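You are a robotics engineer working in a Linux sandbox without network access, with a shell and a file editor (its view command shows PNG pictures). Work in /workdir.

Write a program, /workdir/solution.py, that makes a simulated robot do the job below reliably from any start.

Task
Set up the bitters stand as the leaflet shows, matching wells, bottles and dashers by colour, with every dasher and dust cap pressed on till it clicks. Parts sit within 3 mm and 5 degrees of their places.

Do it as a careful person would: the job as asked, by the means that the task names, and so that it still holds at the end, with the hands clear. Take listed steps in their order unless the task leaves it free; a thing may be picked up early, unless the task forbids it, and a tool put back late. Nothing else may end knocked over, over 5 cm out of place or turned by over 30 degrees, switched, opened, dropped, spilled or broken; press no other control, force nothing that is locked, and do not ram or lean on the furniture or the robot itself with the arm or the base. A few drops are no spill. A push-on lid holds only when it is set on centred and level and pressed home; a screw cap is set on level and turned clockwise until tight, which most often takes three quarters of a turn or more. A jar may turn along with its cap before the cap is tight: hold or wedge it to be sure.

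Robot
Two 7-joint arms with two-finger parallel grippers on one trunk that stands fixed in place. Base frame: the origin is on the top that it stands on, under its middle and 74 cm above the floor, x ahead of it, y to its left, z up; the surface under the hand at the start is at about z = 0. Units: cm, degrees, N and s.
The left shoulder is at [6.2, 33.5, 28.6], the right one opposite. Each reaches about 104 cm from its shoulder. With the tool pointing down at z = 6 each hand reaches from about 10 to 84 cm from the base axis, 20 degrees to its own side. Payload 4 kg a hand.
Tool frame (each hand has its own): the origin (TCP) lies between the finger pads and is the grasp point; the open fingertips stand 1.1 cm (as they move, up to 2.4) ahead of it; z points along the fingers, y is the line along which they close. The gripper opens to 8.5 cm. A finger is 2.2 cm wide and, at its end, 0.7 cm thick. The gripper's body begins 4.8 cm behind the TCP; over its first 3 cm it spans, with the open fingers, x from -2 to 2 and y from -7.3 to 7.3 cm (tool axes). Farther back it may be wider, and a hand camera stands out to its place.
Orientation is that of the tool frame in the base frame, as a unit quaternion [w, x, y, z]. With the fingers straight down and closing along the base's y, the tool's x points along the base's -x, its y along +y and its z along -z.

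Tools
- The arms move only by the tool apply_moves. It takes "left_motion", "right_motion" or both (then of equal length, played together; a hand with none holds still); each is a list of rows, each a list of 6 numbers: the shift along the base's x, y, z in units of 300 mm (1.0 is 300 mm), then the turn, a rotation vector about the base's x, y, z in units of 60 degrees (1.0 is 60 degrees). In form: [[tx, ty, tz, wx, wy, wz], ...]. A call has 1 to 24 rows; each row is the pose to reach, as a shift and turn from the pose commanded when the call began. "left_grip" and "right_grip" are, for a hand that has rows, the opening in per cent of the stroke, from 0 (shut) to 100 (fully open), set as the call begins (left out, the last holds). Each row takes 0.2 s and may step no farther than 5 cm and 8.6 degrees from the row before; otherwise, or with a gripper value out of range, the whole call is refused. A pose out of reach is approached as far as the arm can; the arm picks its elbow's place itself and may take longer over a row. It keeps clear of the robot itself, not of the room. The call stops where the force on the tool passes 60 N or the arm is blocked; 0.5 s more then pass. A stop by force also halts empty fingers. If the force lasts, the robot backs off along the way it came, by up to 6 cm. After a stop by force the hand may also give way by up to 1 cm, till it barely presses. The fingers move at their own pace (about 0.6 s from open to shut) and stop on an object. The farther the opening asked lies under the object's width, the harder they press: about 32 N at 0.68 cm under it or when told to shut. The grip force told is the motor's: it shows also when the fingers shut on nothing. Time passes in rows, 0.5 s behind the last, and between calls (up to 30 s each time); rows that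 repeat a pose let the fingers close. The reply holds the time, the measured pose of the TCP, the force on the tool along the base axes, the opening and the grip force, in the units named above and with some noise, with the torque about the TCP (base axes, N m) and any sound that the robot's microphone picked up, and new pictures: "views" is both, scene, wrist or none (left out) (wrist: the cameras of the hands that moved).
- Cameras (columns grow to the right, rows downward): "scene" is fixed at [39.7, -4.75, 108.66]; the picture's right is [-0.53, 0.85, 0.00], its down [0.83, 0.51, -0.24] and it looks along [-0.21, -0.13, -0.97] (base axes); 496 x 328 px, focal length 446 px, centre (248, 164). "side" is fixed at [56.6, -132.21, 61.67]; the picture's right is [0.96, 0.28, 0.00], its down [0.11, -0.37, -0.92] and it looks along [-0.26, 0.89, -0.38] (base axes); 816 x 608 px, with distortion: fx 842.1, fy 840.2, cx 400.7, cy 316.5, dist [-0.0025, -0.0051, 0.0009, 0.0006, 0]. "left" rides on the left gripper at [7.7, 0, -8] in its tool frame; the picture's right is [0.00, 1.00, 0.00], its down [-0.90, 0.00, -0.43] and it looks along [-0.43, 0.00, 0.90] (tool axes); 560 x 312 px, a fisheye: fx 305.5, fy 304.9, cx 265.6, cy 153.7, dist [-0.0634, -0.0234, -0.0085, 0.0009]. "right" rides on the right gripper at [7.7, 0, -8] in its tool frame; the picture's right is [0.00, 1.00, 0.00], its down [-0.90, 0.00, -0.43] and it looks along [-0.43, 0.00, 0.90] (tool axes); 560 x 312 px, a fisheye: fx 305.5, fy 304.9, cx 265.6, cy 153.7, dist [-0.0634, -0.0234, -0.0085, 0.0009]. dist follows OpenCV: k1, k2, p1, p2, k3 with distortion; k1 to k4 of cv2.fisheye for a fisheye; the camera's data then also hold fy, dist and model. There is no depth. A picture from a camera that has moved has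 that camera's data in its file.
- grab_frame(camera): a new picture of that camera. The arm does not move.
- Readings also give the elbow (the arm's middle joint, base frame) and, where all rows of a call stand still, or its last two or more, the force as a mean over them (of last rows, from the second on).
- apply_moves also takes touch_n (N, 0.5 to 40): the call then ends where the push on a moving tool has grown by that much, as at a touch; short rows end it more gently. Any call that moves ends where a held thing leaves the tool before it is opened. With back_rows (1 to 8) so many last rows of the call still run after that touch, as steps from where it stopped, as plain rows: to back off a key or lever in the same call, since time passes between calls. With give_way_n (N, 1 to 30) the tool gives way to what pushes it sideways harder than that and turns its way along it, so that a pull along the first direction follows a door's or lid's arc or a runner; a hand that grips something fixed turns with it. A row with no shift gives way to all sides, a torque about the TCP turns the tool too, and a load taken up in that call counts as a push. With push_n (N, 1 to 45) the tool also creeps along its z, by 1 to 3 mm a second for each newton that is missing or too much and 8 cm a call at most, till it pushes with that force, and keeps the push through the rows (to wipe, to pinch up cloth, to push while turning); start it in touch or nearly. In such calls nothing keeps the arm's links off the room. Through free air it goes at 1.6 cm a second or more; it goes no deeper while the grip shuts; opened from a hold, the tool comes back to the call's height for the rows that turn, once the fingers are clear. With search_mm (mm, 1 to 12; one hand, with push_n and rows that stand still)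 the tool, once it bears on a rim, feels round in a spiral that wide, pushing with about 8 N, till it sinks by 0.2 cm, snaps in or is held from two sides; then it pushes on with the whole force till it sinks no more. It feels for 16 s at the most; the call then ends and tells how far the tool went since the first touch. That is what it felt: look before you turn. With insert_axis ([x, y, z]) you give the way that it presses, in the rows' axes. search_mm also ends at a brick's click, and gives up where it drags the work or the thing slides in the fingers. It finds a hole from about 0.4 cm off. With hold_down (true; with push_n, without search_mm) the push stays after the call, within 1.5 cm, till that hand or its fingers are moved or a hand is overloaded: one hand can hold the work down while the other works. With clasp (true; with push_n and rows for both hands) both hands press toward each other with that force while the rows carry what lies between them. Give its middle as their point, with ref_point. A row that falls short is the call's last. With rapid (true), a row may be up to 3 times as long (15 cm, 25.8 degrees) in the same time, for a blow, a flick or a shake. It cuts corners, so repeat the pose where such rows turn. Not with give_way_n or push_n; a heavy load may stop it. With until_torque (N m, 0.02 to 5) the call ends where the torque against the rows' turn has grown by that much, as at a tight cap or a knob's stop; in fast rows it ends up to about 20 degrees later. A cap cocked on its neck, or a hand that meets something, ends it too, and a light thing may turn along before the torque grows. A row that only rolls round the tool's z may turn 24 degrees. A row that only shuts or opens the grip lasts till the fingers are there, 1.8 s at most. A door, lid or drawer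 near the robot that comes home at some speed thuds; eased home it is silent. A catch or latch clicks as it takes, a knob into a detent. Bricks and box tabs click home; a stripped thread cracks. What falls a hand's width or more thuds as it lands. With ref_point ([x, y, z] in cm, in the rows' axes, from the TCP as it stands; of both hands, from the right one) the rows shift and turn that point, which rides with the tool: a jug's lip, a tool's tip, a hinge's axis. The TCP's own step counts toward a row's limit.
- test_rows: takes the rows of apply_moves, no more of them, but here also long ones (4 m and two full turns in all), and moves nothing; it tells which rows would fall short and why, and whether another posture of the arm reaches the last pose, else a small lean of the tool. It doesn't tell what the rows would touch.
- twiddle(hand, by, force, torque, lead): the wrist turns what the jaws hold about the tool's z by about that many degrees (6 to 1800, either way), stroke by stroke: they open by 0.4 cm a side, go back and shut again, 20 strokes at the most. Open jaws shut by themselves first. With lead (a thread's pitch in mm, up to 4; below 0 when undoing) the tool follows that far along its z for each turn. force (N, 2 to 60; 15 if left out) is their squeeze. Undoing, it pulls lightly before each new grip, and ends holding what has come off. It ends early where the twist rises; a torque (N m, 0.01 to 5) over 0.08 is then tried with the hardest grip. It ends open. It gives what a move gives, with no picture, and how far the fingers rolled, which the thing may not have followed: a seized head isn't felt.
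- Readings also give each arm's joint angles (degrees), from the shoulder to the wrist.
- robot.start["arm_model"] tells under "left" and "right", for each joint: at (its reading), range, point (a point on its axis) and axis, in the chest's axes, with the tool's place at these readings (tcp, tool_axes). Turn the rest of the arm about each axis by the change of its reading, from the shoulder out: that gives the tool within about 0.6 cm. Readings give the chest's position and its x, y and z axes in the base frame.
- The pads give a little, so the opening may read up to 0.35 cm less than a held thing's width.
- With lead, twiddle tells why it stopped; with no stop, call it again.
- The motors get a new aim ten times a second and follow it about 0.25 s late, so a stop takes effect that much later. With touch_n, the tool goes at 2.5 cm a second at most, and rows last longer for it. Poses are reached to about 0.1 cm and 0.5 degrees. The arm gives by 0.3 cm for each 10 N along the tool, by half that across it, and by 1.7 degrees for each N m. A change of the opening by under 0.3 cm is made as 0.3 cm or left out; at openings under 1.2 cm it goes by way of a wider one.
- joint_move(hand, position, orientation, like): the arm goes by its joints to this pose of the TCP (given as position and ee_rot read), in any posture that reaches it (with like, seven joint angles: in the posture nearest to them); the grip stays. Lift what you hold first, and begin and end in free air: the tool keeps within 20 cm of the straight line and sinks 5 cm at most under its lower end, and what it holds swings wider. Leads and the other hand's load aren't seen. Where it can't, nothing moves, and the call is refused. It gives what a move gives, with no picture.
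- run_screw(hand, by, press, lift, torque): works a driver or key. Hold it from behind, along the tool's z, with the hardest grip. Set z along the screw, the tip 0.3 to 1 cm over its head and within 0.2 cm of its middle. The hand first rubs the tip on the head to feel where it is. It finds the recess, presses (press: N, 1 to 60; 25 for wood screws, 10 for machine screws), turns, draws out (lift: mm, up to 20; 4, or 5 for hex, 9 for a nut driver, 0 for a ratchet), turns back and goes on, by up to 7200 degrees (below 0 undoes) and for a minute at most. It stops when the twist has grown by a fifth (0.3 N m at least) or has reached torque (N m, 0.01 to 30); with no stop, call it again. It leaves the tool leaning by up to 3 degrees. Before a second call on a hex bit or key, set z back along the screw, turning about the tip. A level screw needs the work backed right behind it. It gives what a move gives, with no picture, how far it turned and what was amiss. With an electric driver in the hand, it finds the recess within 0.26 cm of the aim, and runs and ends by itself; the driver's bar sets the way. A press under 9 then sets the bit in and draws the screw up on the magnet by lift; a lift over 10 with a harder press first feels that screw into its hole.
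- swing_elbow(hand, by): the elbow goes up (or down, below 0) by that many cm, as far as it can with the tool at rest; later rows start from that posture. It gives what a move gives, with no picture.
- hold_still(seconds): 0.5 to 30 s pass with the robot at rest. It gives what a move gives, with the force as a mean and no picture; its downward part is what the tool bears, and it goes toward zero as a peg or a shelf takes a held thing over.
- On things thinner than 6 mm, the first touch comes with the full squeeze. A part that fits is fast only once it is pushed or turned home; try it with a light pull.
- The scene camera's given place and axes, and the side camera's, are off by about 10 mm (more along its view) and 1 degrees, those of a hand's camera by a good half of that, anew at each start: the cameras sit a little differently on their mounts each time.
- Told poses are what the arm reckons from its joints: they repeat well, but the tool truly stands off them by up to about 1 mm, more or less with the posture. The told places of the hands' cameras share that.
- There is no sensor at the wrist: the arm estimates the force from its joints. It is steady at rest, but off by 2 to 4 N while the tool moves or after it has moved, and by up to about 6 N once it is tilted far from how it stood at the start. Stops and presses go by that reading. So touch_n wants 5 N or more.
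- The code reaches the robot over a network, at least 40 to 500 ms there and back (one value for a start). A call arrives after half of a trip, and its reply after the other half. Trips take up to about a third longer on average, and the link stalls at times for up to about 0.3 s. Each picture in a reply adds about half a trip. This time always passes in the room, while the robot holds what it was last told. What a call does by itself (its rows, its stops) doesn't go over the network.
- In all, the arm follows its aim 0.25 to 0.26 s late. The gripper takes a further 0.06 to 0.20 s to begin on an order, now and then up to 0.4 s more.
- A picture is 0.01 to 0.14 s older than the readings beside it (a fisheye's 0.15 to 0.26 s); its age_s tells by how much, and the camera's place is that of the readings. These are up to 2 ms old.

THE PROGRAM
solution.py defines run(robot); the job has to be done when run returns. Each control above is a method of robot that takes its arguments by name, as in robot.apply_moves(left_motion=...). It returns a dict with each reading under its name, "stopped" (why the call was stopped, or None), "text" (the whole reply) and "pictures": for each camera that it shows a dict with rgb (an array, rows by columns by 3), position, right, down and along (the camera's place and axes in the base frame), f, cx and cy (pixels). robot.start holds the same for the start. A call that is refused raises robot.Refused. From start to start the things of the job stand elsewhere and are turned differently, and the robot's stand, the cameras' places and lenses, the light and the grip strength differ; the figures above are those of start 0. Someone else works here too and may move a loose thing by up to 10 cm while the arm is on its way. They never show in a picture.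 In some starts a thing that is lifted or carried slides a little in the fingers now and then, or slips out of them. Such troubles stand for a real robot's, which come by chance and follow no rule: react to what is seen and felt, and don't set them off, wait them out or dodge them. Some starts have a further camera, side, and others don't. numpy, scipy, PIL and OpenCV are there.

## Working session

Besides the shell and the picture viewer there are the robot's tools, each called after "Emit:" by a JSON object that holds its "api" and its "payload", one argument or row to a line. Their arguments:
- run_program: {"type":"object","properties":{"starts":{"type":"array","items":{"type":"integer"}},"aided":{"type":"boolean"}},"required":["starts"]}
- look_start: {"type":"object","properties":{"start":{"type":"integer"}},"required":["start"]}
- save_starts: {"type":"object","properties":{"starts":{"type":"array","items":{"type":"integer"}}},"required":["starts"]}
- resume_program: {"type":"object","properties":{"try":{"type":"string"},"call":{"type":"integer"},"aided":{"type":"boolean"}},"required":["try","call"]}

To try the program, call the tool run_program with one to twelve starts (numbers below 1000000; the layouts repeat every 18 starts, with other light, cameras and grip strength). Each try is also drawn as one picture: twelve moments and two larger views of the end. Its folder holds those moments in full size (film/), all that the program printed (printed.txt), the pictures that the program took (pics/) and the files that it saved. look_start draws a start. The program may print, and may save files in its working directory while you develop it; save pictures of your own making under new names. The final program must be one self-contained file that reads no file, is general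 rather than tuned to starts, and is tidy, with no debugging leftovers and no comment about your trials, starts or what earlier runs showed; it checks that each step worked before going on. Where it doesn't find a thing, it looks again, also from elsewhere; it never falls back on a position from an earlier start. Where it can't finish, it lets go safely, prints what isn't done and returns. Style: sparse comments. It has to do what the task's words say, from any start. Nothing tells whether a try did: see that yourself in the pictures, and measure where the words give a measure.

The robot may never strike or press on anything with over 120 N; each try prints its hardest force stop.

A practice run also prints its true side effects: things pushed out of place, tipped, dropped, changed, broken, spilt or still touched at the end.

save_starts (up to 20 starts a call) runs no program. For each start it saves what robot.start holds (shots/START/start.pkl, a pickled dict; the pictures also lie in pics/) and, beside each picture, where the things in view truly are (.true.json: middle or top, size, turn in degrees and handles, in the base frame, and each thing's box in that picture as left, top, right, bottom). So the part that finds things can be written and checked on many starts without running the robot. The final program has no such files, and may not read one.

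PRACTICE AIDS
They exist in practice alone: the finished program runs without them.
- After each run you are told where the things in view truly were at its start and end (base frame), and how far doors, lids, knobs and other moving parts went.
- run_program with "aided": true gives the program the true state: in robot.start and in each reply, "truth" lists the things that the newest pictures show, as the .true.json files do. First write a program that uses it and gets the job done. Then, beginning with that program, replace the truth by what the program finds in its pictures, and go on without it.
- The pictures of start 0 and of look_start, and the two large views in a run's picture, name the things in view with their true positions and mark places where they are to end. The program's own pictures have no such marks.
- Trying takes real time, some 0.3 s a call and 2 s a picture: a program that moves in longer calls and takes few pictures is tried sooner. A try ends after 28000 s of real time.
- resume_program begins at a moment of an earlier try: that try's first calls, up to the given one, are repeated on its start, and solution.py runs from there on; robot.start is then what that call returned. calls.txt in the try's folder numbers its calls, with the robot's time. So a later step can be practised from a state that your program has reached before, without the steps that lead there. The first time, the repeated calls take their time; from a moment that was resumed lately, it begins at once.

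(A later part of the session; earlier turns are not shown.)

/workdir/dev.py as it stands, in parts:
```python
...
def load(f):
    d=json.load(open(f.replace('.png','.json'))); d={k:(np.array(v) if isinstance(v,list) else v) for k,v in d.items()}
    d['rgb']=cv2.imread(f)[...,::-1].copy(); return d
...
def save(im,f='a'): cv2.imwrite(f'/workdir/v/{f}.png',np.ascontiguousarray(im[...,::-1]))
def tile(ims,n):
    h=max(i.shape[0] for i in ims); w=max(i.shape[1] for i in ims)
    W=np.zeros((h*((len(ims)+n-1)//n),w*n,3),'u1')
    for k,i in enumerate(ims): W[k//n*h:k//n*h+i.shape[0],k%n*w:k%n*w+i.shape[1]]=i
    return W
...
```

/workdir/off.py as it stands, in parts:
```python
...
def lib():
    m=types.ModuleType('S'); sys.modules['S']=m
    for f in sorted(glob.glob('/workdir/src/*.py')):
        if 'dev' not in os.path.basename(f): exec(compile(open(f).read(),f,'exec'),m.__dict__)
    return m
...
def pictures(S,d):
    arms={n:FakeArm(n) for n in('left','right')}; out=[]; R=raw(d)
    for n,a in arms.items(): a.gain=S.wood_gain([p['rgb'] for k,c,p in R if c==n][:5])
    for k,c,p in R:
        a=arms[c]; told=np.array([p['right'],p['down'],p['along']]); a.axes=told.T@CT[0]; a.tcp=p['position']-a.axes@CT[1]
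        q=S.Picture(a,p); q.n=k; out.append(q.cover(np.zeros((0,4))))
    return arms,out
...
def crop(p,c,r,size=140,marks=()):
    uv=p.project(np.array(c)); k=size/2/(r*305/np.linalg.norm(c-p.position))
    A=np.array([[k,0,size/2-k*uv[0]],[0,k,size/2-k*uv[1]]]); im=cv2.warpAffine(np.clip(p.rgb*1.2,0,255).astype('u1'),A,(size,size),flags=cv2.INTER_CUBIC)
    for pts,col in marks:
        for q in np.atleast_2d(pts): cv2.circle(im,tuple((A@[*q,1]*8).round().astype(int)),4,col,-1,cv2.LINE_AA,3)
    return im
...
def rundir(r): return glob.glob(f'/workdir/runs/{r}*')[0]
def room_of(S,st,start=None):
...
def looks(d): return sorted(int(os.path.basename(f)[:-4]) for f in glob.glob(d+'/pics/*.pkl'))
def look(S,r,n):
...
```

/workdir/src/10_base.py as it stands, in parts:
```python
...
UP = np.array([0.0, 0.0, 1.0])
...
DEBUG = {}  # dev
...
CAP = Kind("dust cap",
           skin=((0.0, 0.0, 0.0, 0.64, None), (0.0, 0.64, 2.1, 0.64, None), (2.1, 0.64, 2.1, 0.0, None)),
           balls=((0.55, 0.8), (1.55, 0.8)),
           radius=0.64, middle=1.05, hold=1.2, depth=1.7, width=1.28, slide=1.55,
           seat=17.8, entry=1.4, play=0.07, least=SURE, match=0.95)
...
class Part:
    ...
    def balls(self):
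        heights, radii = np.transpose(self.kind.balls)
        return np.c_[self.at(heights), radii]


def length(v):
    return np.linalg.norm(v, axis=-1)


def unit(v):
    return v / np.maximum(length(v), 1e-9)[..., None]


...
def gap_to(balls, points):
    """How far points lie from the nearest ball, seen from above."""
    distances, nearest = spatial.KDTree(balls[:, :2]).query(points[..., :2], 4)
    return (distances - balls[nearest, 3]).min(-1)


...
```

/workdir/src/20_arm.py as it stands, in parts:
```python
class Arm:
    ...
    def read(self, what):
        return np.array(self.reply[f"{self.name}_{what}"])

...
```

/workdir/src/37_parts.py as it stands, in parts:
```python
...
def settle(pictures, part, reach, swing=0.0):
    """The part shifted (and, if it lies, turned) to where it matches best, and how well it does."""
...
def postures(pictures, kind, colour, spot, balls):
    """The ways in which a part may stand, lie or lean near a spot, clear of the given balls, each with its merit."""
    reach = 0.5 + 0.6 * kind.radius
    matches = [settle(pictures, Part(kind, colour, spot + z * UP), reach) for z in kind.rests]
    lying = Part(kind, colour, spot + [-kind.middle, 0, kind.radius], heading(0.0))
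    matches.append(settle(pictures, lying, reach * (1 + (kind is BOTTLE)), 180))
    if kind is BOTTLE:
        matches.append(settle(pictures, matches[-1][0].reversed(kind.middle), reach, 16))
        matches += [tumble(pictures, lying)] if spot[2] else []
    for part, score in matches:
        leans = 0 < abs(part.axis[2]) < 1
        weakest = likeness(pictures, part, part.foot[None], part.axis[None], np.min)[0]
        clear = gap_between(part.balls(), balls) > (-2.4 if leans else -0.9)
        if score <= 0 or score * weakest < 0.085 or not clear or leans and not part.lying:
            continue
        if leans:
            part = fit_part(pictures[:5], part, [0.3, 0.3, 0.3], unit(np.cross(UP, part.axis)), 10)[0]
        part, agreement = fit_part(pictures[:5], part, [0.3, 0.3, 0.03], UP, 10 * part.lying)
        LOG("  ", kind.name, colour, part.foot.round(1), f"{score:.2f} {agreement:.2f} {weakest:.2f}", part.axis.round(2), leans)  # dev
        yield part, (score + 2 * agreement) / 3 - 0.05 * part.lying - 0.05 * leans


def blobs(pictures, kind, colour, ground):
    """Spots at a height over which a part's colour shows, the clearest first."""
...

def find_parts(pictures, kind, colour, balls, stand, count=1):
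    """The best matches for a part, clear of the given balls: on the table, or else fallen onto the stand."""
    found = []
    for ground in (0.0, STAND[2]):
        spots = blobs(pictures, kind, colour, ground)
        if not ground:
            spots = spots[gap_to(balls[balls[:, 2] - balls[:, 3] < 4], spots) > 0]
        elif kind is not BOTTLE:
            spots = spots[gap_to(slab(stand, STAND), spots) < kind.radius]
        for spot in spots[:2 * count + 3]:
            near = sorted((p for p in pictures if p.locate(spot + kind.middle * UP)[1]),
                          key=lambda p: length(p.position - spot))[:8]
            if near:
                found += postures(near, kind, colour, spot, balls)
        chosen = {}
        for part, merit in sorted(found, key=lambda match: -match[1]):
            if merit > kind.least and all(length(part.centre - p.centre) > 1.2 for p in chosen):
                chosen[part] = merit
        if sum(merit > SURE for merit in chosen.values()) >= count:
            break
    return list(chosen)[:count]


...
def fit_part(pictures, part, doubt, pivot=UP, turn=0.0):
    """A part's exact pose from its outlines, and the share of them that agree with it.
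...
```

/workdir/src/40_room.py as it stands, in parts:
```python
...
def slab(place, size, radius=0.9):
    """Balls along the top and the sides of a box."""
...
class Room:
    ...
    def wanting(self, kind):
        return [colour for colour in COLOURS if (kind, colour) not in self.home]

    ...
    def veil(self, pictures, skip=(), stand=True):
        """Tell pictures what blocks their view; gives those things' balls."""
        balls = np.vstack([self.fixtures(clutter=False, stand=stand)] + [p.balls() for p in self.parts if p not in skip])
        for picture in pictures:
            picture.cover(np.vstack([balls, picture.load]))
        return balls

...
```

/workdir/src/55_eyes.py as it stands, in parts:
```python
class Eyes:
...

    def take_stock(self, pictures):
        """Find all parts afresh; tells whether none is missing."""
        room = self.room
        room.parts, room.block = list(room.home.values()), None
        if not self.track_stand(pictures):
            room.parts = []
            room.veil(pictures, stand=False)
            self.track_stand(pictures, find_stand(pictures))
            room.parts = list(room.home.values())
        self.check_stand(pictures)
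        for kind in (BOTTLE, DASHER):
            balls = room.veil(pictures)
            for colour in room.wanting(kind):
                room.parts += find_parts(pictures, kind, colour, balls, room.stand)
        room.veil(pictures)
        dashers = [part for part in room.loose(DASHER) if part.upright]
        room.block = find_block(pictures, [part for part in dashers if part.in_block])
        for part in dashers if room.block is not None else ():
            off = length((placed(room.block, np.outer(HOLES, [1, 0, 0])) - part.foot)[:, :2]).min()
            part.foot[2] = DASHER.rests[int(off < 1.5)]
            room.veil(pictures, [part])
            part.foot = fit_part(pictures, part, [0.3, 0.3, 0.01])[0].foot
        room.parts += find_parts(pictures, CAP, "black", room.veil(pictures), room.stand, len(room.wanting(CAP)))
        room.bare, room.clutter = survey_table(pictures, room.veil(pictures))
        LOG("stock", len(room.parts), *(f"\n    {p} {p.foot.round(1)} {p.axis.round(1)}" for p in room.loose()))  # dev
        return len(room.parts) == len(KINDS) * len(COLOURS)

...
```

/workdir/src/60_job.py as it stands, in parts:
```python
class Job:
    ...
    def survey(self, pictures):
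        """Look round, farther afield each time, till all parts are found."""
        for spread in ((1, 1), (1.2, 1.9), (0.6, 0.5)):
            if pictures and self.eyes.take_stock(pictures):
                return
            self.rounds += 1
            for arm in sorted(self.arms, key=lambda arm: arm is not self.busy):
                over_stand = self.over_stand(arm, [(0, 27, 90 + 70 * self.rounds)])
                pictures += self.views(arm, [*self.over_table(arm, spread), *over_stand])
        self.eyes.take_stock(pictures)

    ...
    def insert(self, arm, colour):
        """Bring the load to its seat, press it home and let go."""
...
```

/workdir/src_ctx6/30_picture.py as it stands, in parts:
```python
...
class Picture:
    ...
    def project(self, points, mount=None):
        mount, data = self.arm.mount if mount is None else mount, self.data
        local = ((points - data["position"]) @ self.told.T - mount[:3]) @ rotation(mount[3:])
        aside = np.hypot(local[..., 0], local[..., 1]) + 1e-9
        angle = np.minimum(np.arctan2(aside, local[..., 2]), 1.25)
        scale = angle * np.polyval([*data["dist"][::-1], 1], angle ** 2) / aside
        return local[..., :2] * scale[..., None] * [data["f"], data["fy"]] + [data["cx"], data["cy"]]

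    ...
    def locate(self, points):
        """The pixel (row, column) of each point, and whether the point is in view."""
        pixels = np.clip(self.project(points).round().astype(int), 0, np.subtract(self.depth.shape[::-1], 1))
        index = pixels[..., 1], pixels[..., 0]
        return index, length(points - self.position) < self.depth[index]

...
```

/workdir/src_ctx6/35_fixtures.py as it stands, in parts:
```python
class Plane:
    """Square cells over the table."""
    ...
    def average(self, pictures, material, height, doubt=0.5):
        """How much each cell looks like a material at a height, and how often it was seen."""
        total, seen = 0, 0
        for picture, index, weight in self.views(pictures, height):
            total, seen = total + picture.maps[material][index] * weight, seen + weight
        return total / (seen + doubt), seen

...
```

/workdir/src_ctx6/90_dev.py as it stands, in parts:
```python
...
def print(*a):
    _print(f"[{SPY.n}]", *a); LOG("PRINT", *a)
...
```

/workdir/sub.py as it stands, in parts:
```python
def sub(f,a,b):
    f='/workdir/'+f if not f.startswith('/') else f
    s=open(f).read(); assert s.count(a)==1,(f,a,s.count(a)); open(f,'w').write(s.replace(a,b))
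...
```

```bash
cd /workdir && sed -n 1,62p runs/037_start89/log.txt | grep "dust cap" ; cat > /tmp/f3.py <<'E'
import glob,re,numpy as np
rows=[]
for d in sorted(glob.glob('/workdir/runs/03[0-7]_*')):
    try: L=open(d+'/log.txt').read().splitlines()
    except: continue
    cand=[]
    for l in L:
        if '] stock' in l: break
        m=re.search(r'dust cap black \[(.*?)\] (\S+) (\S+) (\S+) \[(.*?)\]',l)
        if m:
            p=np.array(m[1].split(),float); ax=np.array(m[5].split(),float); lying=abs(ax[2])<.9
            cand.append(((float(m[2])+2*float(m[3]))/3-.05*lying,p+1.05*ax,lying,float(m[2]),float(m[3])))
    cand.sort(key=lambda c:-c[0]); ch=[]
    for c in cand:
        if all(np.linalg.norm(c[1]-q[1])>1.2 for q in ch): ch.append(c)
    print(d[-11:],' '.join(f"{c[0]:.2f}{'L' if c[2] else ' '}" for c in ch[:6]), ch[4][1].round() if len(ch)>4 else '')
E
./py /tmp/f3.py | awk '!s[$1]++' | head -70; cat /tmp/t6.py
```

```text
[123 164s]    dust cap black [54.4 -2.7 -0. ] 0.71 0.33 0.71 [0. 0. 1.] False
[123 164s]    dust cap black [70.5 -2.9 -0. ] 0.68 0.81 0.68 [0. 0. 1.] False
[123 164s]    dust cap black [69.7 -2.8  0.6] 0.58 0.63 0.58 [ 0.98 -0.19  0.  ] False
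[123 164s]    dust cap black [71.7  9.1 -0. ] 0.63 0.87 0.63 [0. 0. 1.] False
[123 164s]    dust cap black [73.1  9.2  0.6] 0.59 0.63 0.59 [-1.   -0.08  0.  ] False
[123 164s]    dust cap black [76.1  0.5 -0. ] 0.58 0.83 0.58 [0. 0. 1.] False
[123 164s]    dust cap black [77.6  0.4  0.6] 0.54 0.65 0.54 [-1.    0.06  0.  ] False
[123 164s]    dust cap black [43.8  8.3 -0. ] 0.70 0.32 0.70 [0. 0. 1.] False
[123 164s]    dust cap black [46.6  8.6 -0. ] 0.68 0.37 0.69 [0. 0. 1.] False
[123 164s]    dust cap black [53.9  9.2  0. ] 0.55 0.33 0.55 [0. 0. 1.] False
[123 164s]    dust cap black [54.6  9.2  0. ] 0.55 0.34 0.55 [0. 0. 1.] False
[123 164s]    dust cap black [41.9  8.1  0. ] 0.56 0.29 0.57 [0. 0. 1.] False
[123 164s]    dust cap black [57.2  4.3  4.2] 0.43 0.20 0.43 [0. 0. 1.] False
[123 164s]    dust cap black [59.1  4.2  4.8] 0.59 0.23 0.59 [-1.    0.07  0.  ] False
[123 164s]    dust cap black [52.3  3.7  4.2] 0.43 0.26 0.43 [0. 0. 1.] False
[123 164s]    dust cap black [52.6  4.4  4.8] 0.63 0.21 0.63 [-0.74 -0.67  0.  ] False
[123 164s]    dust cap black [36.5  2.2  4.2] 0.41 0.31 0.41 [0. 0. 1.] False
[123 164s]    dust cap black [34.8  4.6  4.8] 0.57 0.20 0.57 [ 0.24 -0.97  0.  ] False
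[123 164s]    dust cap black [43.7  2.7  4.2] 0.40 0.20 0.40 [0. 0. 1.] False
[123 164s]    dust cap black [45.4  3.4  4.8] 0.57 0.24 0.57 [-0.94 -0.35  0.  ] False
[123 164s]    dust cap black [36.9  2.1  4.2] 0.42 0.23 0.42 [0. 0. 1.] False
[123 164s]    dust cap black [38.5  4.1  4.8] 0.59 0.24 0.59 [-0.66 -0.75  0.  ] False
[123 164s]    dust cap black [39.8  1.3  4.2] 0.44 0.34 0.44 [0. 0. 1.] False
[123 164s]    dust cap black [40.6  2.2  4.8] 0.57 0.36 0.57 [-0.81 -0.58  0.  ] False
[123 164s]    dust cap black [61.   8.9  4.2] 0.36 0.20 0.36 [0. 0. 1.] False
[123 164s]    dust cap black [59.8  9.4  4.8] 0.55 0.20 0.55 [ 0.75 -0.66  0.  ] False
[123 164s]    dust cap black [33.9  0.9  4.2] 0.41 0.36 0.41 [0. 0. 1.] False
[123 164s]    dust cap black [34.4  0.6  4.8] 0.49 0.42 0.50 [-0.7   0.71  0.  ] False
[123 164s]    dust cap black [61.1  2.7  4.2] 0.35 0.35 0.35 [0. 0. 1.] False
[123 164s]    dust cap black [61.8  4.1  4.8] 0.45 0.29 0.45 [-0.57 -0.82  0.  ] False
[123 164s]    dust cap black [54.6  8.   4.2] 0.50 0.31 0.50 [0. 0. 1.] False
[123 164s]    dust cap black [54.8  7.9  4.8] 0.57 0.37 0.58 [-0.93  0.36  0.  ] False
[123 164s]    dust cap black [33.2  6.6  4.2] 0.31 0.28 0.31 [0. 0. 1.] False
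[123 164s]    dust cap black [32.9  5.9  4.8] 0.49 0.26 0.49 [0.66 0.75 0.  ] False
030_start54  
030_start55  
030_start56  
030_start57  
030_start58  
030_start59  
030_start60  
030_start61  
030_start62  
030_start63  
030_start64  
030_start65  
031_start55  
031_start56  
031_start57  
031_start59  
031_start62  
031_start66  
031_start67  
031_start68  
032_start55  
032_start56  
032_start57  
032_start59  
032_start62  
032_start66  
032_start67  
032_start68  
033_start54 0.89  0.89  0.88  0.86  0.58L 0.51  [64.  6.  1.]
033_start55 0.85  0.84  0.81  0.78  0.58  0.45  [40.  5.  1.]
033_start57 0.89  0.85  0.84  0.81  0.52  0.49  [ 36. -16.   1.]
033_start58 0.86  0.83  0.83  0.81  0.59  0.52  [46. -2.  1.]
033_start59 0.81  0.79  0.79  0.76  0.58  0.54  [43.  0.  1.]
033_start60 0.92  0.90  0.90  0.88  0.48  0.47  [41.  7.  1.]
033_start62 0.92  0.88  0.88  0.83  0.54L 0.51  [ 55. -28.   1.]
033_start63 0.88  0.85  0.81  0.78  0.56L 0.49  [ 51. -50.   1.]
034_start54 0.88  0.87  0.87  0.87  0.53L 0.49  [64.  6.  1.]
034_start56 0.93  0.91  0.88  0.87  0.57  0.53  [44.  6.  1.]
034_start60 0.92  0.91  0.90  0.89  0.51  0.47  [40. 17.  1.]
034_start61 0.90  0.88  0.86  0.86  0.40  0.37L [ 36. -47.   1.]
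034_start64 0.85  0.84  0.84  0.78  0.47  0.44  [34. 12.  1.]
034_start65 0.89  0.88  0.87  0.87  0.57  0.57  [ 17. -54.   1.]
035_start61 0.90  0.88  0.88  0.84  0.46L 0.43  [33. 21.  1.]
036_start61  
037_start73 0.88  0.87  0.86  0.84  0.54  0.51  [40. -8.  1.]
037_start74 0.89  0.87  0.84  0.79  0.57L 0.53L [44.  5.  1.]
037_start75 0.82  0.81  0.80  0.73  0.56L 0.36L [56. 24.  1.]
037_start77 0.89  0.89  0.89  0.89  0.47  [ 36. -47.   1.]
037_start80 0.93  0.92  0.88  0.87  0.50  0.48  [42. -4.  1.]
037_start87 0.90  0.89  0.86  0.85  0.49L 0.42  [ 22. -54.   1.]
037_start88 0.89  0.83  0.80  0.79  0.43  [ 36. -47.   1.]
037_start89 0.79  0.77  0.75  0.47  0.46  0.45  [54. -3.  1.]
import sys; sys.path.insert(0,'/workdir')
from off import *
import io,contextlib
S=lib()
starts=[int(a) for a in sys.argv[1:]] or sorted(RUNS)
E=[]; M=[]
S.LOG=lambda *a: M.append(a)
for s in starts:
    arms,P,T=calibrated(S,s); TP=true_parts(S,T)
    room=S.Room(list(arms.values())); room.stand=place(T,'bitters stand'); room.leaflet=place(T,'leaflet')
    def cover():
        balls=np.vstack([room.fixtures()]+[p.balls() for p in room.parts]+[S.chain(a.shoulder*[1,1,0],a.shoulder,5.6) for a in room.arms])
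        for p in P: p.cover(balls)
        return balls
    t0=time.time(); o=io.StringIO(); msg=[]
    with contextlib.redirect_stdout(o):
        for kind in (S.BOTTLE,S.DASHER,S.CAP):
            if kind is S.CAP:
                room.block=S.find_block(P,[p for p in room.parts if p.kind is S.DASHER and p.upright and p.foot[2]>.3])
                B=place(T,'drying block'); msg.append('block %s'%(None if room.block is None else ((room.block-B+90)%180-90).round(1)))
            balls=cover()
            for c in (S.COLOURS if kind is not S.CAP else ['black']):
                found=S.find_parts(P,kind,c,balls,room.stand,4 if kind is S.CAP else 1)
                room.parts+=found
    for q in TP:
        c=[p for p in room.parts if p.kind is q.kind and p.colour==q.colour]
        if not c: msg.append(f'MISSING {q}'); continue
        p=min(c,key=lambda p:S.length(p.at(p.kind.middle)-q.at(q.kind.middle))); e=S.length(p.at(p.kind.middle)-q.at(q.kind.middle)); a=np.degrees(np.arccos(min(1,abs(p.axis@q.axis))))
        if p.axis@q.axis<-.5: q.foot,q.axis=q.at(5.9),-q.axis; e=S.length(p.centre-q.centre)
        if abs(p.foot[2]-q.foot[2])>.25: msg.append(f'{q} z {p.foot[2]:.2f} for {q.foot[2]}')
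        if e>0.4 or a>5: msg.append(f'{q} {q.foot.round(1)} err {e:.2f} {a:.0f}')
    mer={}; best={}
    for a in M:
        if a[0]=='  ':
            ok=min((S.length(q.foot[:2]-a[3][:2]),i) for i,q in enumerate(TP) if q.kind.name==a[1] and q.colour==a[2])
            sc,ag,w=map(float,a[4].split()); m=(sc+2*ag)/3
            if ok[0]<1.2: best[ok[1]]=max(best.get(ok[1],(0,)),(m,a[1][:3]))
            elif ok[0]>4: mer.setdefault((a[1][:3],False),[]).append(m)
    for m,k in best.values(): mer.setdefault((k,True),[]).append(m)
    if len(starts)<5: [print(a[1:]) for a in M if a[0]=="  "]; print([(str(q),q.foot) for q in TP if q.kind is S.DASHER])
    M.clear(); msg.append(' '.join(f"{k}{'+' if ok else '-'}{(min if ok else max)(v):.2f}" for (k,ok),v in sorted(mer.items())))
    e=S.Eyes(None,room); [e.shows(P,S.Part(S.BOTTLE,c,room.seat(S.BOTTLE,c))) for c in S.COLOURS]; msg.append('empty %.2f'%max(a[2]+a[3] for a in M)); M.clear()
    print(s,'t %.0f'%(time.time()-t0),len(TP),len(room.parts),'; '.join(msg))
    open(f'/tmp/log{s}','w').write(o.getvalue())
```

```bash
cd /workdir && cat > /tmp/f4.py <<'E'
from off import *
S=lib()
def first(r):
    d=rundir(r); L=open(d+'/log.txt').read().splitlines()
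    n1=[int(l.split()[0][1:]) for l in L if '] stock' in l][0]
    st=pickle.load(open(sorted(glob.glob(d+'/state_*.pkl'))[0],'rb')); room,arms=room_of(S,st); P=[]
    for n in looks(d):
        if n<=n1:
            p,_=look(S,r,n); a=arms[p.arm.name=='right']; p.arm.mount,p.arm.gain=a.mount,a.gain; P.append(p)
    return P,room
if __name__=='__main__':
  for r in sys.argv[1:]:
    P,room=first(r); true=[p.centre for p in room.parts if p.kind is S.CAP]+([np.array([54.2,-2.6,1])] if '89' in r else [])
    room.parts=[p for p in room.parts if p.kind is not S.CAP]; balls=room.veil(P); T=[];F=[]
    for ground in (0,4.2):
        plane=S.Plane(.4); lk,_=plane.average(P,'black',ground+(.64 if ground else 1.05)); lk=S.ndimage.gaussian_filter(lk,.7*1.6)-S.ndimage.gaussian_filter(lk,2.5*1.6)
        sp=S.blobs(P,S.CAP,'black',ground)
        sp=sp[S.gap_to(balls[balls[:,2]-balls[:,3]<4],sp)>0] if not ground else sp[S.gap_to(S.slab(room.stand,S.STAND),sp)<.64]
        for c in sp[:8]:
            b=lk.ravel()[S.length(plane.points-c*[1,1,0]).argmin()]
            (T if min(S.length((c-t)[:2]) for t in true)<1.2 else F).append((b,ground,c))
    print(r,'T',np.round([t[0] for t in T],2),'F0',np.round([t[0] for t in F if not t[1]],2),[t[2][:2].round() for t in F if not t[1]][:1],'F4',np.round([t[0] for t in F if t[1]][:3],2),flush=True)
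E
(./py /tmp/f4.py 037_start89 037_start73 037_start74 037_start75 037_start77 037_start80 037_start87 037_start88 > /tmp/o1 & ./py /tmp/f4.py 033_start54 033_start55 033_start57 033_start58 033_start59 033_start60 033_start62 033_start63 034_start65 > /tmp/o2; wait); cat /tmp/o1 /tmp/o2
```

```text
037_start89 T [0.62 0.49 0.48 0.45] F0 [0.43 0.41 0.4  0.39] [array([59., 10.])] F4 [0.39 0.38 0.37]
037_start73 T [0.53 0.5  0.49 0.48] F0 [0.33 0.32 0.32 0.32] [array([40.,  8.])] F4 [0.39 0.37 0.37]
037_start74 T [0.52 0.49 0.49 0.48] F0 [0.4  0.38 0.33 0.41] [array([44.,  6.])] F4 [0.4  0.39 0.37]
037_start75 T [0.53 0.52 0.5  0.48] F0 [0.38 0.36 0.33 0.31] [array([36.,  7.])] F4 [0.38 0.35 0.35]
037_start77 T [0.53 0.52 0.5  0.49] F0 [0.42 0.34 0.34 0.34] [array([ 36., -47.])] F4 [0.4  0.38 0.36]
037_start80 T [0.55 0.55 0.52 0.51] F0 [0.33 0.32 0.32 0.32] [array([42., -5.])] F4 [0.38 0.36 0.35]
037_start87 T [0.49 0.48 0.48 0.47] F0 [0.33 0.3  0.29 0.28] [array([39.,  5.])] F4 [0.37 0.36 0.35]
037_start88 T [0.51 0.5  0.5  0.48] F0 [0.35 0.37 0.41 0.31] [array([ 22., -44.])] F4 [0.4  0.38 0.36]
033_start54 T [0.55 0.51 0.5  0.5 ] F0 [0.4  0.39 0.36 0.36] [array([32., -2.])] F4 [0.4  0.4  0.38]
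033_start55 T [0.53 0.52 0.51 0.49] F0 [0.35 0.34 0.34 0.33] [array([41., -9.])] F4 [0.39 0.37 0.37]
033_start57 T [0.53 0.51 0.48 0.48] F0 [0.34 0.33 0.32 0.31] [array([36.,  7.])] F4 [0.38 0.35 0.34]
033_start58 T [0.52 0.5  0.49 0.41] F0 [0.39 0.37 0.36 0.37] [array([46., -4.])] F4 [0.39 0.39 0.39]
033_start59 T [0.52 0.51 0.49 0.47] F0 [0.38 0.45 0.32 0.31] [array([43.,  7.])] F4 [0.4  0.4  0.37]
033_start60 T [0.54 0.51 0.51 0.49] F0 [0.4  0.37 0.35 0.35] [array([40., 20.])] F4 [0.37 0.37 0.35]
033_start62 T [0.58 0.56 0.53 0.47] F0 [0.42 0.29 0.28 0.27] [array([ 36., -57.])] F4 [0.4  0.39 0.39]
033_start63 T [0.49 0.48 0.47 0.43] F0 [0.41 0.44 0.33 0.33] [array([47., 22.])] F4 [0.4  0.4  0.39]
034_start65 T [0.51 0.49 0.48 0.48] F0 [0.39 0.38 0.38 0.37] [array([38., -8.])] F4 [0.4  0.38 0.37]
```

```bash
cd /workdir && cat > /tmp/f5.py <<'E'
import sys; sys.path.insert(0,'/tmp')
from f4 import *
P,room=first('037_start89'); room.parts=[p for p in room.parts if p.kind is not S.CAP]; balls=room.veil(P)
ims=[]
for c in ([54.4,-2.8,0],[54.2,-2.6,0]):
    c=np.array(c)
    near=sorted((p for p in P if p.locate(c+1.05*S.UP)[1]),key=lambda p:S.length(p.position-c))[:8]
    part,score=S.settle(near,S.Part(S.CAP,'black',c),.5+.6*.64); print(part.foot,score)
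    f,ag=S.fit_part(near[:5],part,[.3,.3,.03]); print(f.foot,ag)
    for p,pts,pix,nor in S.DEBUG['fit'][0]:
        ims.append(crop(p,[54.2,-2.6,1],2.5,210,[(pix,(255,255,0)),(p.project(pts+f.foot-part.foot),(255,0,0))]))
save(tile(ims,5))
E
./py /tmp/f5.py
```

```text
[54.62 -2.75  0.  ] 0.7100205605427884
[54.38 -2.72 -0.01] 0.3263157894736842
[54.54 -2.79  0.  ] 0.7185308893125822
[54.14 -2.61 -0.  ] 0.5515463917525774
```

View /workdir/v/a.png

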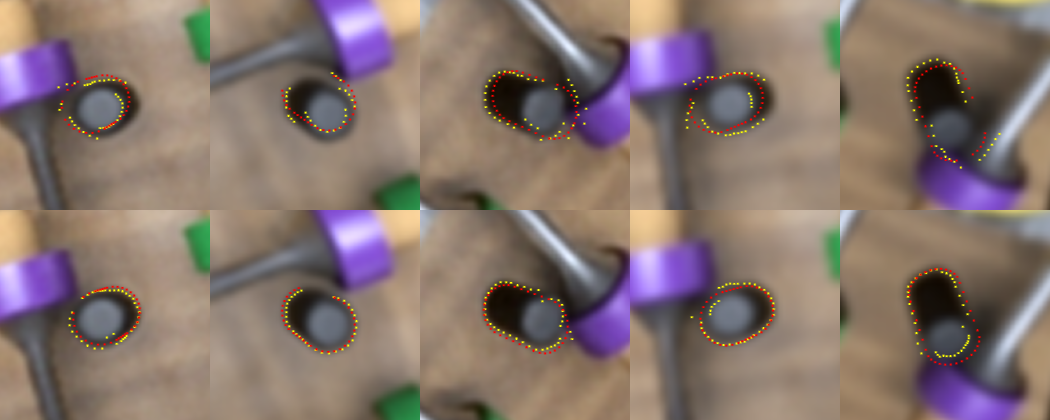

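```bash
cd /workdir && for d in runs/014_start35 runs/022_start53 runs/029_start53; do grep -m1 -A12 "\] stock" $d/log.txt | tail -8; done; ls shots | tr '\n' ' '; cat > /tmp/f6.py <<'E'
import glob,re,numpy as np
for d in sorted(glob.glob('/workdir/runs/03[3-7]_*')):
    L=open(d+'/log.txt').read().splitlines()
    cand={}
    for l in L:
        if '] stock' in l: break
        m=re.search(r'(bottle|dasher) (\w+) \[(.*?)\] (\S+) (\S+) (\S+) \[(.*?)\]',l)
        if m:
            ax=np.array(m[7].split(),float); lying=abs(ax[2])<.9
            cand.setdefault((m[1],m[2]),[]).append((float(m[4])+2*float(m[5]))/3-.05*lying)
    print(d[-11:],' '.join(f"{max(v):.2f}" for k,v in cand.items()))
E
./py /tmp/f6.py
```

```text
    red dasher [74.8 -4.6  0. ] [0. 0. 1.] 
    green dasher [50.6 -5.4  1.4] [-0.  1.  0.] 
    yellow dasher [68.5 -9.2  0.6] [0. 0. 1.] 
    purple dasher [55.9 -5.8  1.3] [0. 1. 0.] 
    black dust cap [71.8  9.2 -0. ] [0. 0. 1.] 
    black dust cap [70.5 -2.9  0. ] [0. 0. 1.] 
    black dust cap [76.2  0.6  0. ] [0. 0. 1.] 
    black dust cap [54.2 -2.5  0. ] [0. 0. 1.]
0 1 10 11 12 13 14 15 16 17 2 3 4 5 6 7 8 9 033_start54 0.83 0.73 0.76 0.75 0.82 0.82 0.86 0.86
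033_start55 0.81 0.75 0.71 0.79 0.79 0.84 0.75 0.83
033_start57 0.76 0.76 0.57 0.79 0.79 0.82 0.66 0.81
033_start58 0.73 0.58 0.76 0.72 0.79 0.73 0.69 0.83
033_start59 0.69 0.77 0.77 0.76 0.77 0.74 0.72 0.70
033_start60 0.76 0.74 0.53 0.76 0.82 0.67 0.74 0.83
033_start62 0.73 0.75 0.71 0.76 0.81 0.80 0.63 0.82
033_start63 0.71 0.66 0.74 0.73 0.81 0.83 0.78 0.79
034_start54 0.83 0.73 0.77 0.76 0.82 0.85 0.84 0.85
034_start56 0.82 0.74 0.62 0.77 0.78 0.84 0.78 0.83
034_start60 0.74 0.75 0.50 0.69 0.80 0.77 0.74 0.84
034_start61 0.75 0.70 0.72 0.77 0.79 0.86 0.57 0.88
034_start64 0.69 0.68 0.58 0.63 0.73 0.79 0.76 0.57
034_start65 0.68 0.79 0.68 0.80 0.84 0.80 0.77 0.86
035_start61 0.69 0.80 0.75 0.77 0.60 0.74
036_start61 
037_start73 0.79 0.62 0.73 0.76 0.81 0.81 0.76 0.88
037_start74 0.70 0.71 0.64 0.73 0.77 0.78 0.73 0.85
037_start75 0.75 0.71 0.55 0.75 0.70 0.76 0.63 0.81
037_start77 0.73 0.74 0.78 0.77 0.79 0.82 0.78 0.80
037_start80 0.76 0.75 0.67 0.74 0.83 0.80 0.65 0.85
037_start87 0.76 0.80 0.57 0.75 0.79 0.85 0.79 0.83
037_start88 0.69 0.73 0.74 0.75 0.78 0.75 0.71 0.77
037_start89 0.69 0.72 0.67 0.72 0.73 0.66 0.74 0.64grep: runs/014_start35/log.txt: No such file or directory
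```

Emit:
{"api": "save_starts", "payload": {
  "starts": [17,35,53,71,89]
}}

```text
shots/17: start.pkl, pics/000_scene.true.json, pics/000_right.true.json, pics/000_left.true.json, pics/000_side.true.json
shots/35: start.pkl, pics/000_scene.true.json, pics/000_right.true.json, pics/000_left.true.json, pics/000_side.true.json
shots/53: start.pkl, pics/000_scene.true.json, pics/000_right.true.json, pics/000_left.true.json, pics/000_side.true.json
shots/71: start.pkl, pics/000_scene.true.json, pics/000_right.true.json, pics/000_left.true.json, pics/000_side.true.json
shots/89: start.pkl, pics/000_scene.true.json, pics/000_right.true.json, pics/000_left.true.json, pics/000_side.true.json
```

```bash
cd /workdir && cat sub.py && cat > /tmp/p1.py <<'E'
import sys; sys.path.insert(0,'/workdir')
from sub import *
sub('src/37_parts.py','''        if leans:
            part = fit_part(pictures[:5], part, [0.3, 0.3, 0.3], unit(np.cross(UP, part.axis)), 10)[0]
        part, agreement = fit_part(pictures[:5], part, [0.3, 0.3, 0.03], UP, 10 * part.lying)
''','''        if leans:
            part = fit_part(pictures[:5], part, [0.3, 0.3, 0.3], unit(np.cross(UP, part.axis)), 10)[0]
        for _ in range(2):
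            part, agreement = fit_part(pictures[:5], part, [0.3, 0.3, 0.03], UP, 10 * part.lying)
''')
E
python3 /tmp/p1.py; cat > /tmp/f7.py <<'E'
import sys; sys.path.insert(0,'/tmp')
from f4 import *
M=[]; S.LOG=lambda *a: M.append(a)
for r in sys.argv[1:]:
    P,room=first(r); true=[p for p in room.parts if p.kind is S.CAP]+([S.Part(S.CAP,'black',np.array([54.2,-2.6,0]))] if '89' in r else [])
    room.parts=[p for p in room.parts if p.kind is not S.CAP]; balls=room.veil(P); M.clear(); t0=time.time()
    S.find_parts(P,S.CAP,'black',balls,room.stand,5)
    T={};F=[];W={}
    for a in M:
        if a[0]!='  ': continue
        sc,ag,w=map(float,a[4].split()); ly=abs(a[5][2])<.9; m=(sc+2*ag)/3-.05*ly; c=a[3]+1.05*a[5]
        dd=[S.length(c-t.centre) for t in true]
        if min(dd)<1.2: i=np.argmin(dd); D=T if ly==true[i].lying else W; D[i]=max(D.get(i,0),m)
        else: F.append((round(m,2),c.round(1)))
    F.sort(key=lambda f:-f[0])
    print(r,'T',np.array(list(T.values())),'wrong posture',np.array([W.get(i,0) for i in T]),'F',[float(f[0]) for f in F[:3]],F[0][1],'%.0fs'%(time.time()-t0),flush=True)
E
(./py /tmp/f7.py 037_start89 037_start73 037_start74 037_start75 037_start77 037_start80 037_start87 037_start88 > /tmp/o1 & ./py /tmp/f7.py 033_start54 033_start55 033_start57 033_start58 033_start59 033_start60 033_start62 033_start63 034_start65 > /tmp/o2; wait); cat /tmp/o1 /tmp/o2
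```

```text
def sub(f,a,b):
    f='/workdir/'+f if not f.startswith('/') else f
    s=open(f).read(); assert s.count(a)==1,(f,a,s.count(a)); open(f,'w').write(s.replace(a,b))
def between(f,a,b,new):
    f='/workdir/'+f if not f.startswith('/') else f
    s=open(f).read(); i=s.index(a); j=s.index(b,i) if b else len(s); open(f,'w').write(s[:i]+new+s[j:])
037_start89 T [0.65 0.76 0.78 0.75] wrong posture [0.   0.56 0.57 0.56] F [0.53, 0.51, 0.47] [44.   8.3  1. ] 13s
037_start73 T [0.87 0.89 0.84 0.87] wrong posture [0.53 0.53 0.44 0.51] F [0.55, 0.51, 0.46] [40.5 -8.2  1. ] 14s
037_start74 T [0.89 0.87 0.8  0.85] wrong posture [0.49 0.49 0.44 0.54] F [0.55, 0.55, 0.53] [43.7  7.   0.6] 15s
037_start75 T [0.81 0.83 0.81 0.74] wrong posture [0.48 0.5  0.44 0.51] F [0.55, 0.5, 0.48] [56.4 23.7  0.6] 16s
037_start77 T [0.89 0.89 0.89 0.89] wrong posture [0.54 0.54 0.49 0.49] F [0.46, 0.45, 0.45] [ 35.5 -47.3   1. ] 17s
037_start80 T [0.92 0.92 0.89 0.88] wrong posture [0.5  0.46 0.5  0.59] F [0.51, 0.48, 0.48] [41.6 -3.8  1. ] 14s
037_start87 T [0.9  0.89 0.85 0.86] wrong posture [0.51 0.5  0.48 0.55] F [0.48, 0.44, 0.42] [ 21.6 -53.8   0.6] 16s
037_start88 T [0.79 0.9  0.81 0.83] wrong posture [0.41 0.47 0.44 0.51] F [0.42, 0.4, 0.4] [ 35.5 -47.4   1. ] 14s
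033_start54 T [0.9  0.87 0.88 0.89] wrong posture [0.53 0.52 0.49 0.49] F [0.65, 0.63, 0.54] [50.4 19.8  0.6] 12s
033_start55 T [0.81 0.85 0.78 0.85] wrong posture [0.46 0.48 0.44 0.49] F [0.57, 0.46, 0.44] [39.9  5.3  1. ] 13s
033_start57 T [0.89 0.85 0.81 0.85] wrong posture [0.5  0.51 0.45 0.51] F [0.58, 0.52, 0.45] [ 36.2 -15.6   1. ] 18s
033_start58 T [0.83 0.87 0.83 0.83] wrong posture [0.48 0.59 0.53 0.41] F [0.57, 0.54, 0.51] [46.1 -1.5  1. ] 18s
033_start59 T [0.76 0.83 0.79 0.79] wrong posture [0.49 0.47 0.43 0.51] F [0.57, 0.57, 0.56] [43.   7.5  1. ] 14s
033_start60 T [0.9  0.87 0.91 0.92] wrong posture [0.46 0.5  0.54 0.49] F [0.51, 0.47, 0.46] [40.3 16.2  1. ] 14s
033_start62 T [0.92 0.9  0.89 0.86] wrong posture [0.42 0.52 0.5  0.54] F [0.57, 0.52, 0.51] [ 55.  -28.2   0.6] 17s
033_start63 T [0.88 0.85 0.8  0.79] wrong posture [0.54 0.54 0.44 0.46] F [0.53, 0.5, 0.49] [ 51.4 -49.8   0.7] 18s
034_start65 T [0.88 0.89 0.87 0.87] wrong posture [0.39 0.5  0.48 0.47] F [0.57, 0.57, 0.55] [39.1  1.9  1. ] 15s
```

```bash
cd /workdir && cat > /tmp/p2.py <<'E'
import sys; sys.path.insert(0,'/workdir')
from sub import *
sub('src/37_parts.py','def find_parts(pictures, kind, colour, balls, stand, count=1):','def find_parts(pictures, kind, colour, balls, stand, leniency=0.0, count=1):')
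sub('src/37_parts.py','if merit > kind.least and all(','if merit > kind.least - leniency and all(')
sub('src/55_eyes.py','def take_stock(self, pictures):','def take_stock(self, pictures, leniency=0.0):')
sub('src/55_eyes.py','find_parts(pictures, kind, colour, balls, room.stand)','find_parts(pictures, kind, colour, balls, room.stand, leniency)')
sub('src/55_eyes.py','''        room.parts += find_parts(pictures, CAP, "black", room.veil(pictures), room.stand, len(room.wanting(CAP)))
''','''        balls = room.veil(pictures)
        room.parts += find_parts(pictures, CAP, "black", balls, room.stand, leniency, len(room.wanting(CAP)))
''')
sub('src/60_job.py','''        self.eyes.take_stock(pictures)

    def approach''','''        self.eyes.take_stock(pictures, leniency=0.12)

    def approach''')
E
python3 /tmp/p2.py; sed -i 's/room.stand,4 if kind is S.CAP else 1)/room.stand,0,4 if kind is S.CAP else 1)/' /tmp/t6.py; sed -i 's/room.stand,5)/room.stand,0,5)/' /tmp/f7.py; ./py lg.py 037_start74 540 800 | grep -v "check\|fit_stand\|block" | head -70; grep -A3 "\] stock" runs/037_start74/log.txt | grep "cap\|stock"; cat > /tmp/f1.py <<'E'
import sys; sys.path.insert(0,'/tmp')
from d1 import *
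r='037_start74'
print([n for n in looks(rundir(r)) if 570<n<720])
save(tile(near(r,0,1000,[26,-5,1],2.5,12)+near(r,0,1000,[49.6,-48.8,1],2.5,6),6))
E
./py /tmp/f1.py
```

```text
548 pick black dust cap left [ 29.1 -35.3 2.7 53.1 45. ] 3.5 3.4
549 track black dust cap [-0.01 -0.06 -0.01] 0.83 0.98
552 track black dust cap [ 0.02 -0.01 -0.01] 0.93 0.89
552 bore [ 0.11 0.93 78.34]
553 grip 1.28 31.4 [0.2 0.03 3.15]
562 load [-0.03 -0.03 -0.05] 0.0 0.83 1.28
564 set down 0.2073525124871054 2.3
576 pick black dust cap right [ 41. -44. 2.9 90. 0. ] 3.5 9.5
577 track black dust cap [0.19 0.54 0. ] 0.86 0.37
580 track black dust cap [-0.16 -0.02 -0. ] 0.12 0.19
580 PRINT Setback: the black dust cap is not between the fingers.
614 stock 11 
650 stock 12 
653 pick black dust cap right [ 49.6 -48.8 2.9 300. 0. ] 3.5 11.1
654 track black dust cap [ 0.11 -0.06 -0.01] 0.85 0.8
657 track black dust cap [-0.02 -0.05 0.13] 0.77 0.6
657 bore [0.8 2.11 2.62]
658 PRINT reversed
663 pick black dust cap right [ 26. -4.6 2.8 255. -15. ] 3.5 10.3
664 track black dust cap [ 0.04 0.07 -0.01] 0.84 0.85
667 track black dust cap [ 0.04 -0.04 0.07] 0.79 0.59
667 bore [0.62 7.3 4.06]
668 PRINT reversed
668 shift black dust cap [ 43. -46. 0.] 254.99999999999997
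674 pick black dust cap right [ 49.7 -47.7 2.7 270. -45. ] 3.5 5.8
675 track black dust cap [-0.06 0.08 -0.02] 0.67 0.98
678 track black dust cap [0.01 0.03 0.02] 0.78 0.84
678 bore [-0.17 1.1 12.9 ]
679 grip 1.28 31.5 [-0.49 -0.01 1.08]
686 load [-0.39 -0.02 0.66] -0.0 0.75 1.28
689 set down 0.0675129480250809 -2.3
692 shift black dust cap [26. 6. 0.] None
700 pick black dust cap right [ 39.7 -33.2 2.7 78. -45. ] 3.5 5.9
701 track black dust cap [ 0.27 0.05 -0. ] 0.8 0.98
704 track black dust cap [ 0.05 -0.07 0.04] 0.87 0.91
704 bore [0.98 0.77 9.52]
705 grip 1.28 32.5 [-0.3 -0.02 3.07]
712 load [-0.03 -0.08 0. ] 0.0 0.93 1.28
715 set down 0.09800680268616713 -0.4
723 pick black dust cap right [ 26. 6. 2.9 150. 0. ] 3.5 11.1
724 track black dust cap [-0.1 0.02 -0. ] 0.72 0.98
727 track black dust cap [ 0.02 0.04 -0.15] 0.52 0.72
727 bore [0.81 1.01 4.93]
729 grip 1.28 31.9 [-0.02 -0.03 2.87]
735 load [ 0. -0.03 0.05] 0.0 0.93 1.28
735 track green dasher [0.02 0.1 0.01] 0.72 0.68
737 load [-0.1 -0.04 0.11] 0.0 0.8 1.28
737 track green dasher [ 0.01 0.01 -0.04] 0.81 0.72
740 feel [0. 0.] dz -0.15 [ 0.4 -1.1 0.3] [0. 0.05]
741 press 20 [-1.2 -1.2 11.9] 20.66 0
742 apply_moves heard: snap
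742 press 23 [-2.2 -1.4 19.6] 20.54 1
746 track black dust cap [ 0.03 -0.1 -0.04] 0.91 0.98
746 shift black dust cap [ 42. -34. 0.] None
751 pick black dust cap right [ 43.4 -44.7 2.7 75. 45. ] 3.5 5.4
752 track black dust cap [-0.94 -0.42 -0.01] 0.84 0.98
756 track black dust cap [0.09 0.08 0.08] 0.9 0.75
756 bore [ 0.14 1. 41.59]
758 grip 1.28 31.9 [0.26 0.02 3.05]
765 load [ 0.01 -0.02 0.04] 0.0 0.88 1.28
768 set down 0.15995836602381175 -3.4
775 pick black dust cap right [ 42. -34. 2.9 75. 0. ] 3.5 10.4
776 track black dust cap [-0.18 0.15 -0. ] 0.83 0.98
779 track black dust cap [ 0.07 -0.01 -0.07] 0.73 0.77
779 bore [ 0.81 0.62 15.41]
780 grip 1.28 32.0 [ 0.02 -0.14 2.95]
786 load [-0.06 0.03 0.01] 0.0 0.93 1.28
786 track yellow dasher [0.05 0.18 0.01] 0.7 0.66
788 load [-0.08 -0.06 0.14] 0.0 0.73 1.28
788 track yellow dasher [ 0.03 -0. -0.01] 0.8 0.66
[112 158s] stock 12 
[161 255s] stock 12 
[614 979s] stock 11 
    black dust cap [ 39.8 -33.    0.7] [0.2 1.  0. ] 
    black dust cap [25.9 -5.   0. ] [0. 0. 1.]
[650 1057s] stock 12 
    black dust cap [ 49.6 -48.8   0. ] [0. 0. 1.] 
    black dust cap [25.9 -5.  -0. ] [0. 0. 1.] 
    black dust cap [ 40.2 -30.8   0.7] [-0.2 -1.   0. ]
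[826 1338s] stock 12 
    black dust cap [25.9 -5.  -0. ] [0. 0. 1.]
[830 1345s] pick black dust cap left [ 25.9  -5.    2.9 105.    0. ] 3.5 11.1
[831 1345s]    dust cap black [25.9 -5.  -0. ] 0.87 0.90 0.87 [0. 0. 1.] False
[877 1422s] stock 12 
    black dust cap [25.9 -5.   0. ] [0. 0. 1.]
[880 1428s] pick black dust cap right [ 25.9  -5.    2.9 120.    0. ] 3.5 10.3
[881 1428s]    dust cap black [26. -5. -0.] 0.87 0.93 0.87 [0. 0. 1.] False
[924 1496s] stock 12 
    black dust cap [25.9 -5.   0. ] [0. 0. 1.]
[928 1505s] pick black dust cap left [25.9 -5.   2.9 60.   0. ] 3.5 11.1
[929 1505s]    dust cap black [25.9 -5.  -0. ] 0.88 0.98 0.88 [0. 0. 1.] False
[974 1577s] stock 12 
    black dust cap [25.9 -5.   0. ] [0. 0. 1.]
[977 1586s] pick black dust cap right [ 25.9  -5.    2.9 270.    0. ] 3.5 10.3
[978 1586s]    dust cap black [25.9 -4.9 -0. ] 0.87 0.71 0.87 [0. 0. 1.] False
[1021 1662s] stock 12 
    black dust cap [25.9 -5.   0. ] [0. 0. 1.]
[1024 1668s] pick black dust cap left [ 25.9  -5.    2.9 240.    0. ] 3.5 11.1
[1025 1668s]    dust cap black [25.9 -5.1 -0. ] 0.88 0.66 0.89 [0. 0. 1.] False
[577, 580, 588, 591, 594, 597, 605, 608, 611, 614, 617, 621, 625, 628, 636, 640, 644, 650, 654, 657, 664, 667, 675, 678, 686, 701, 704, 712]
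```

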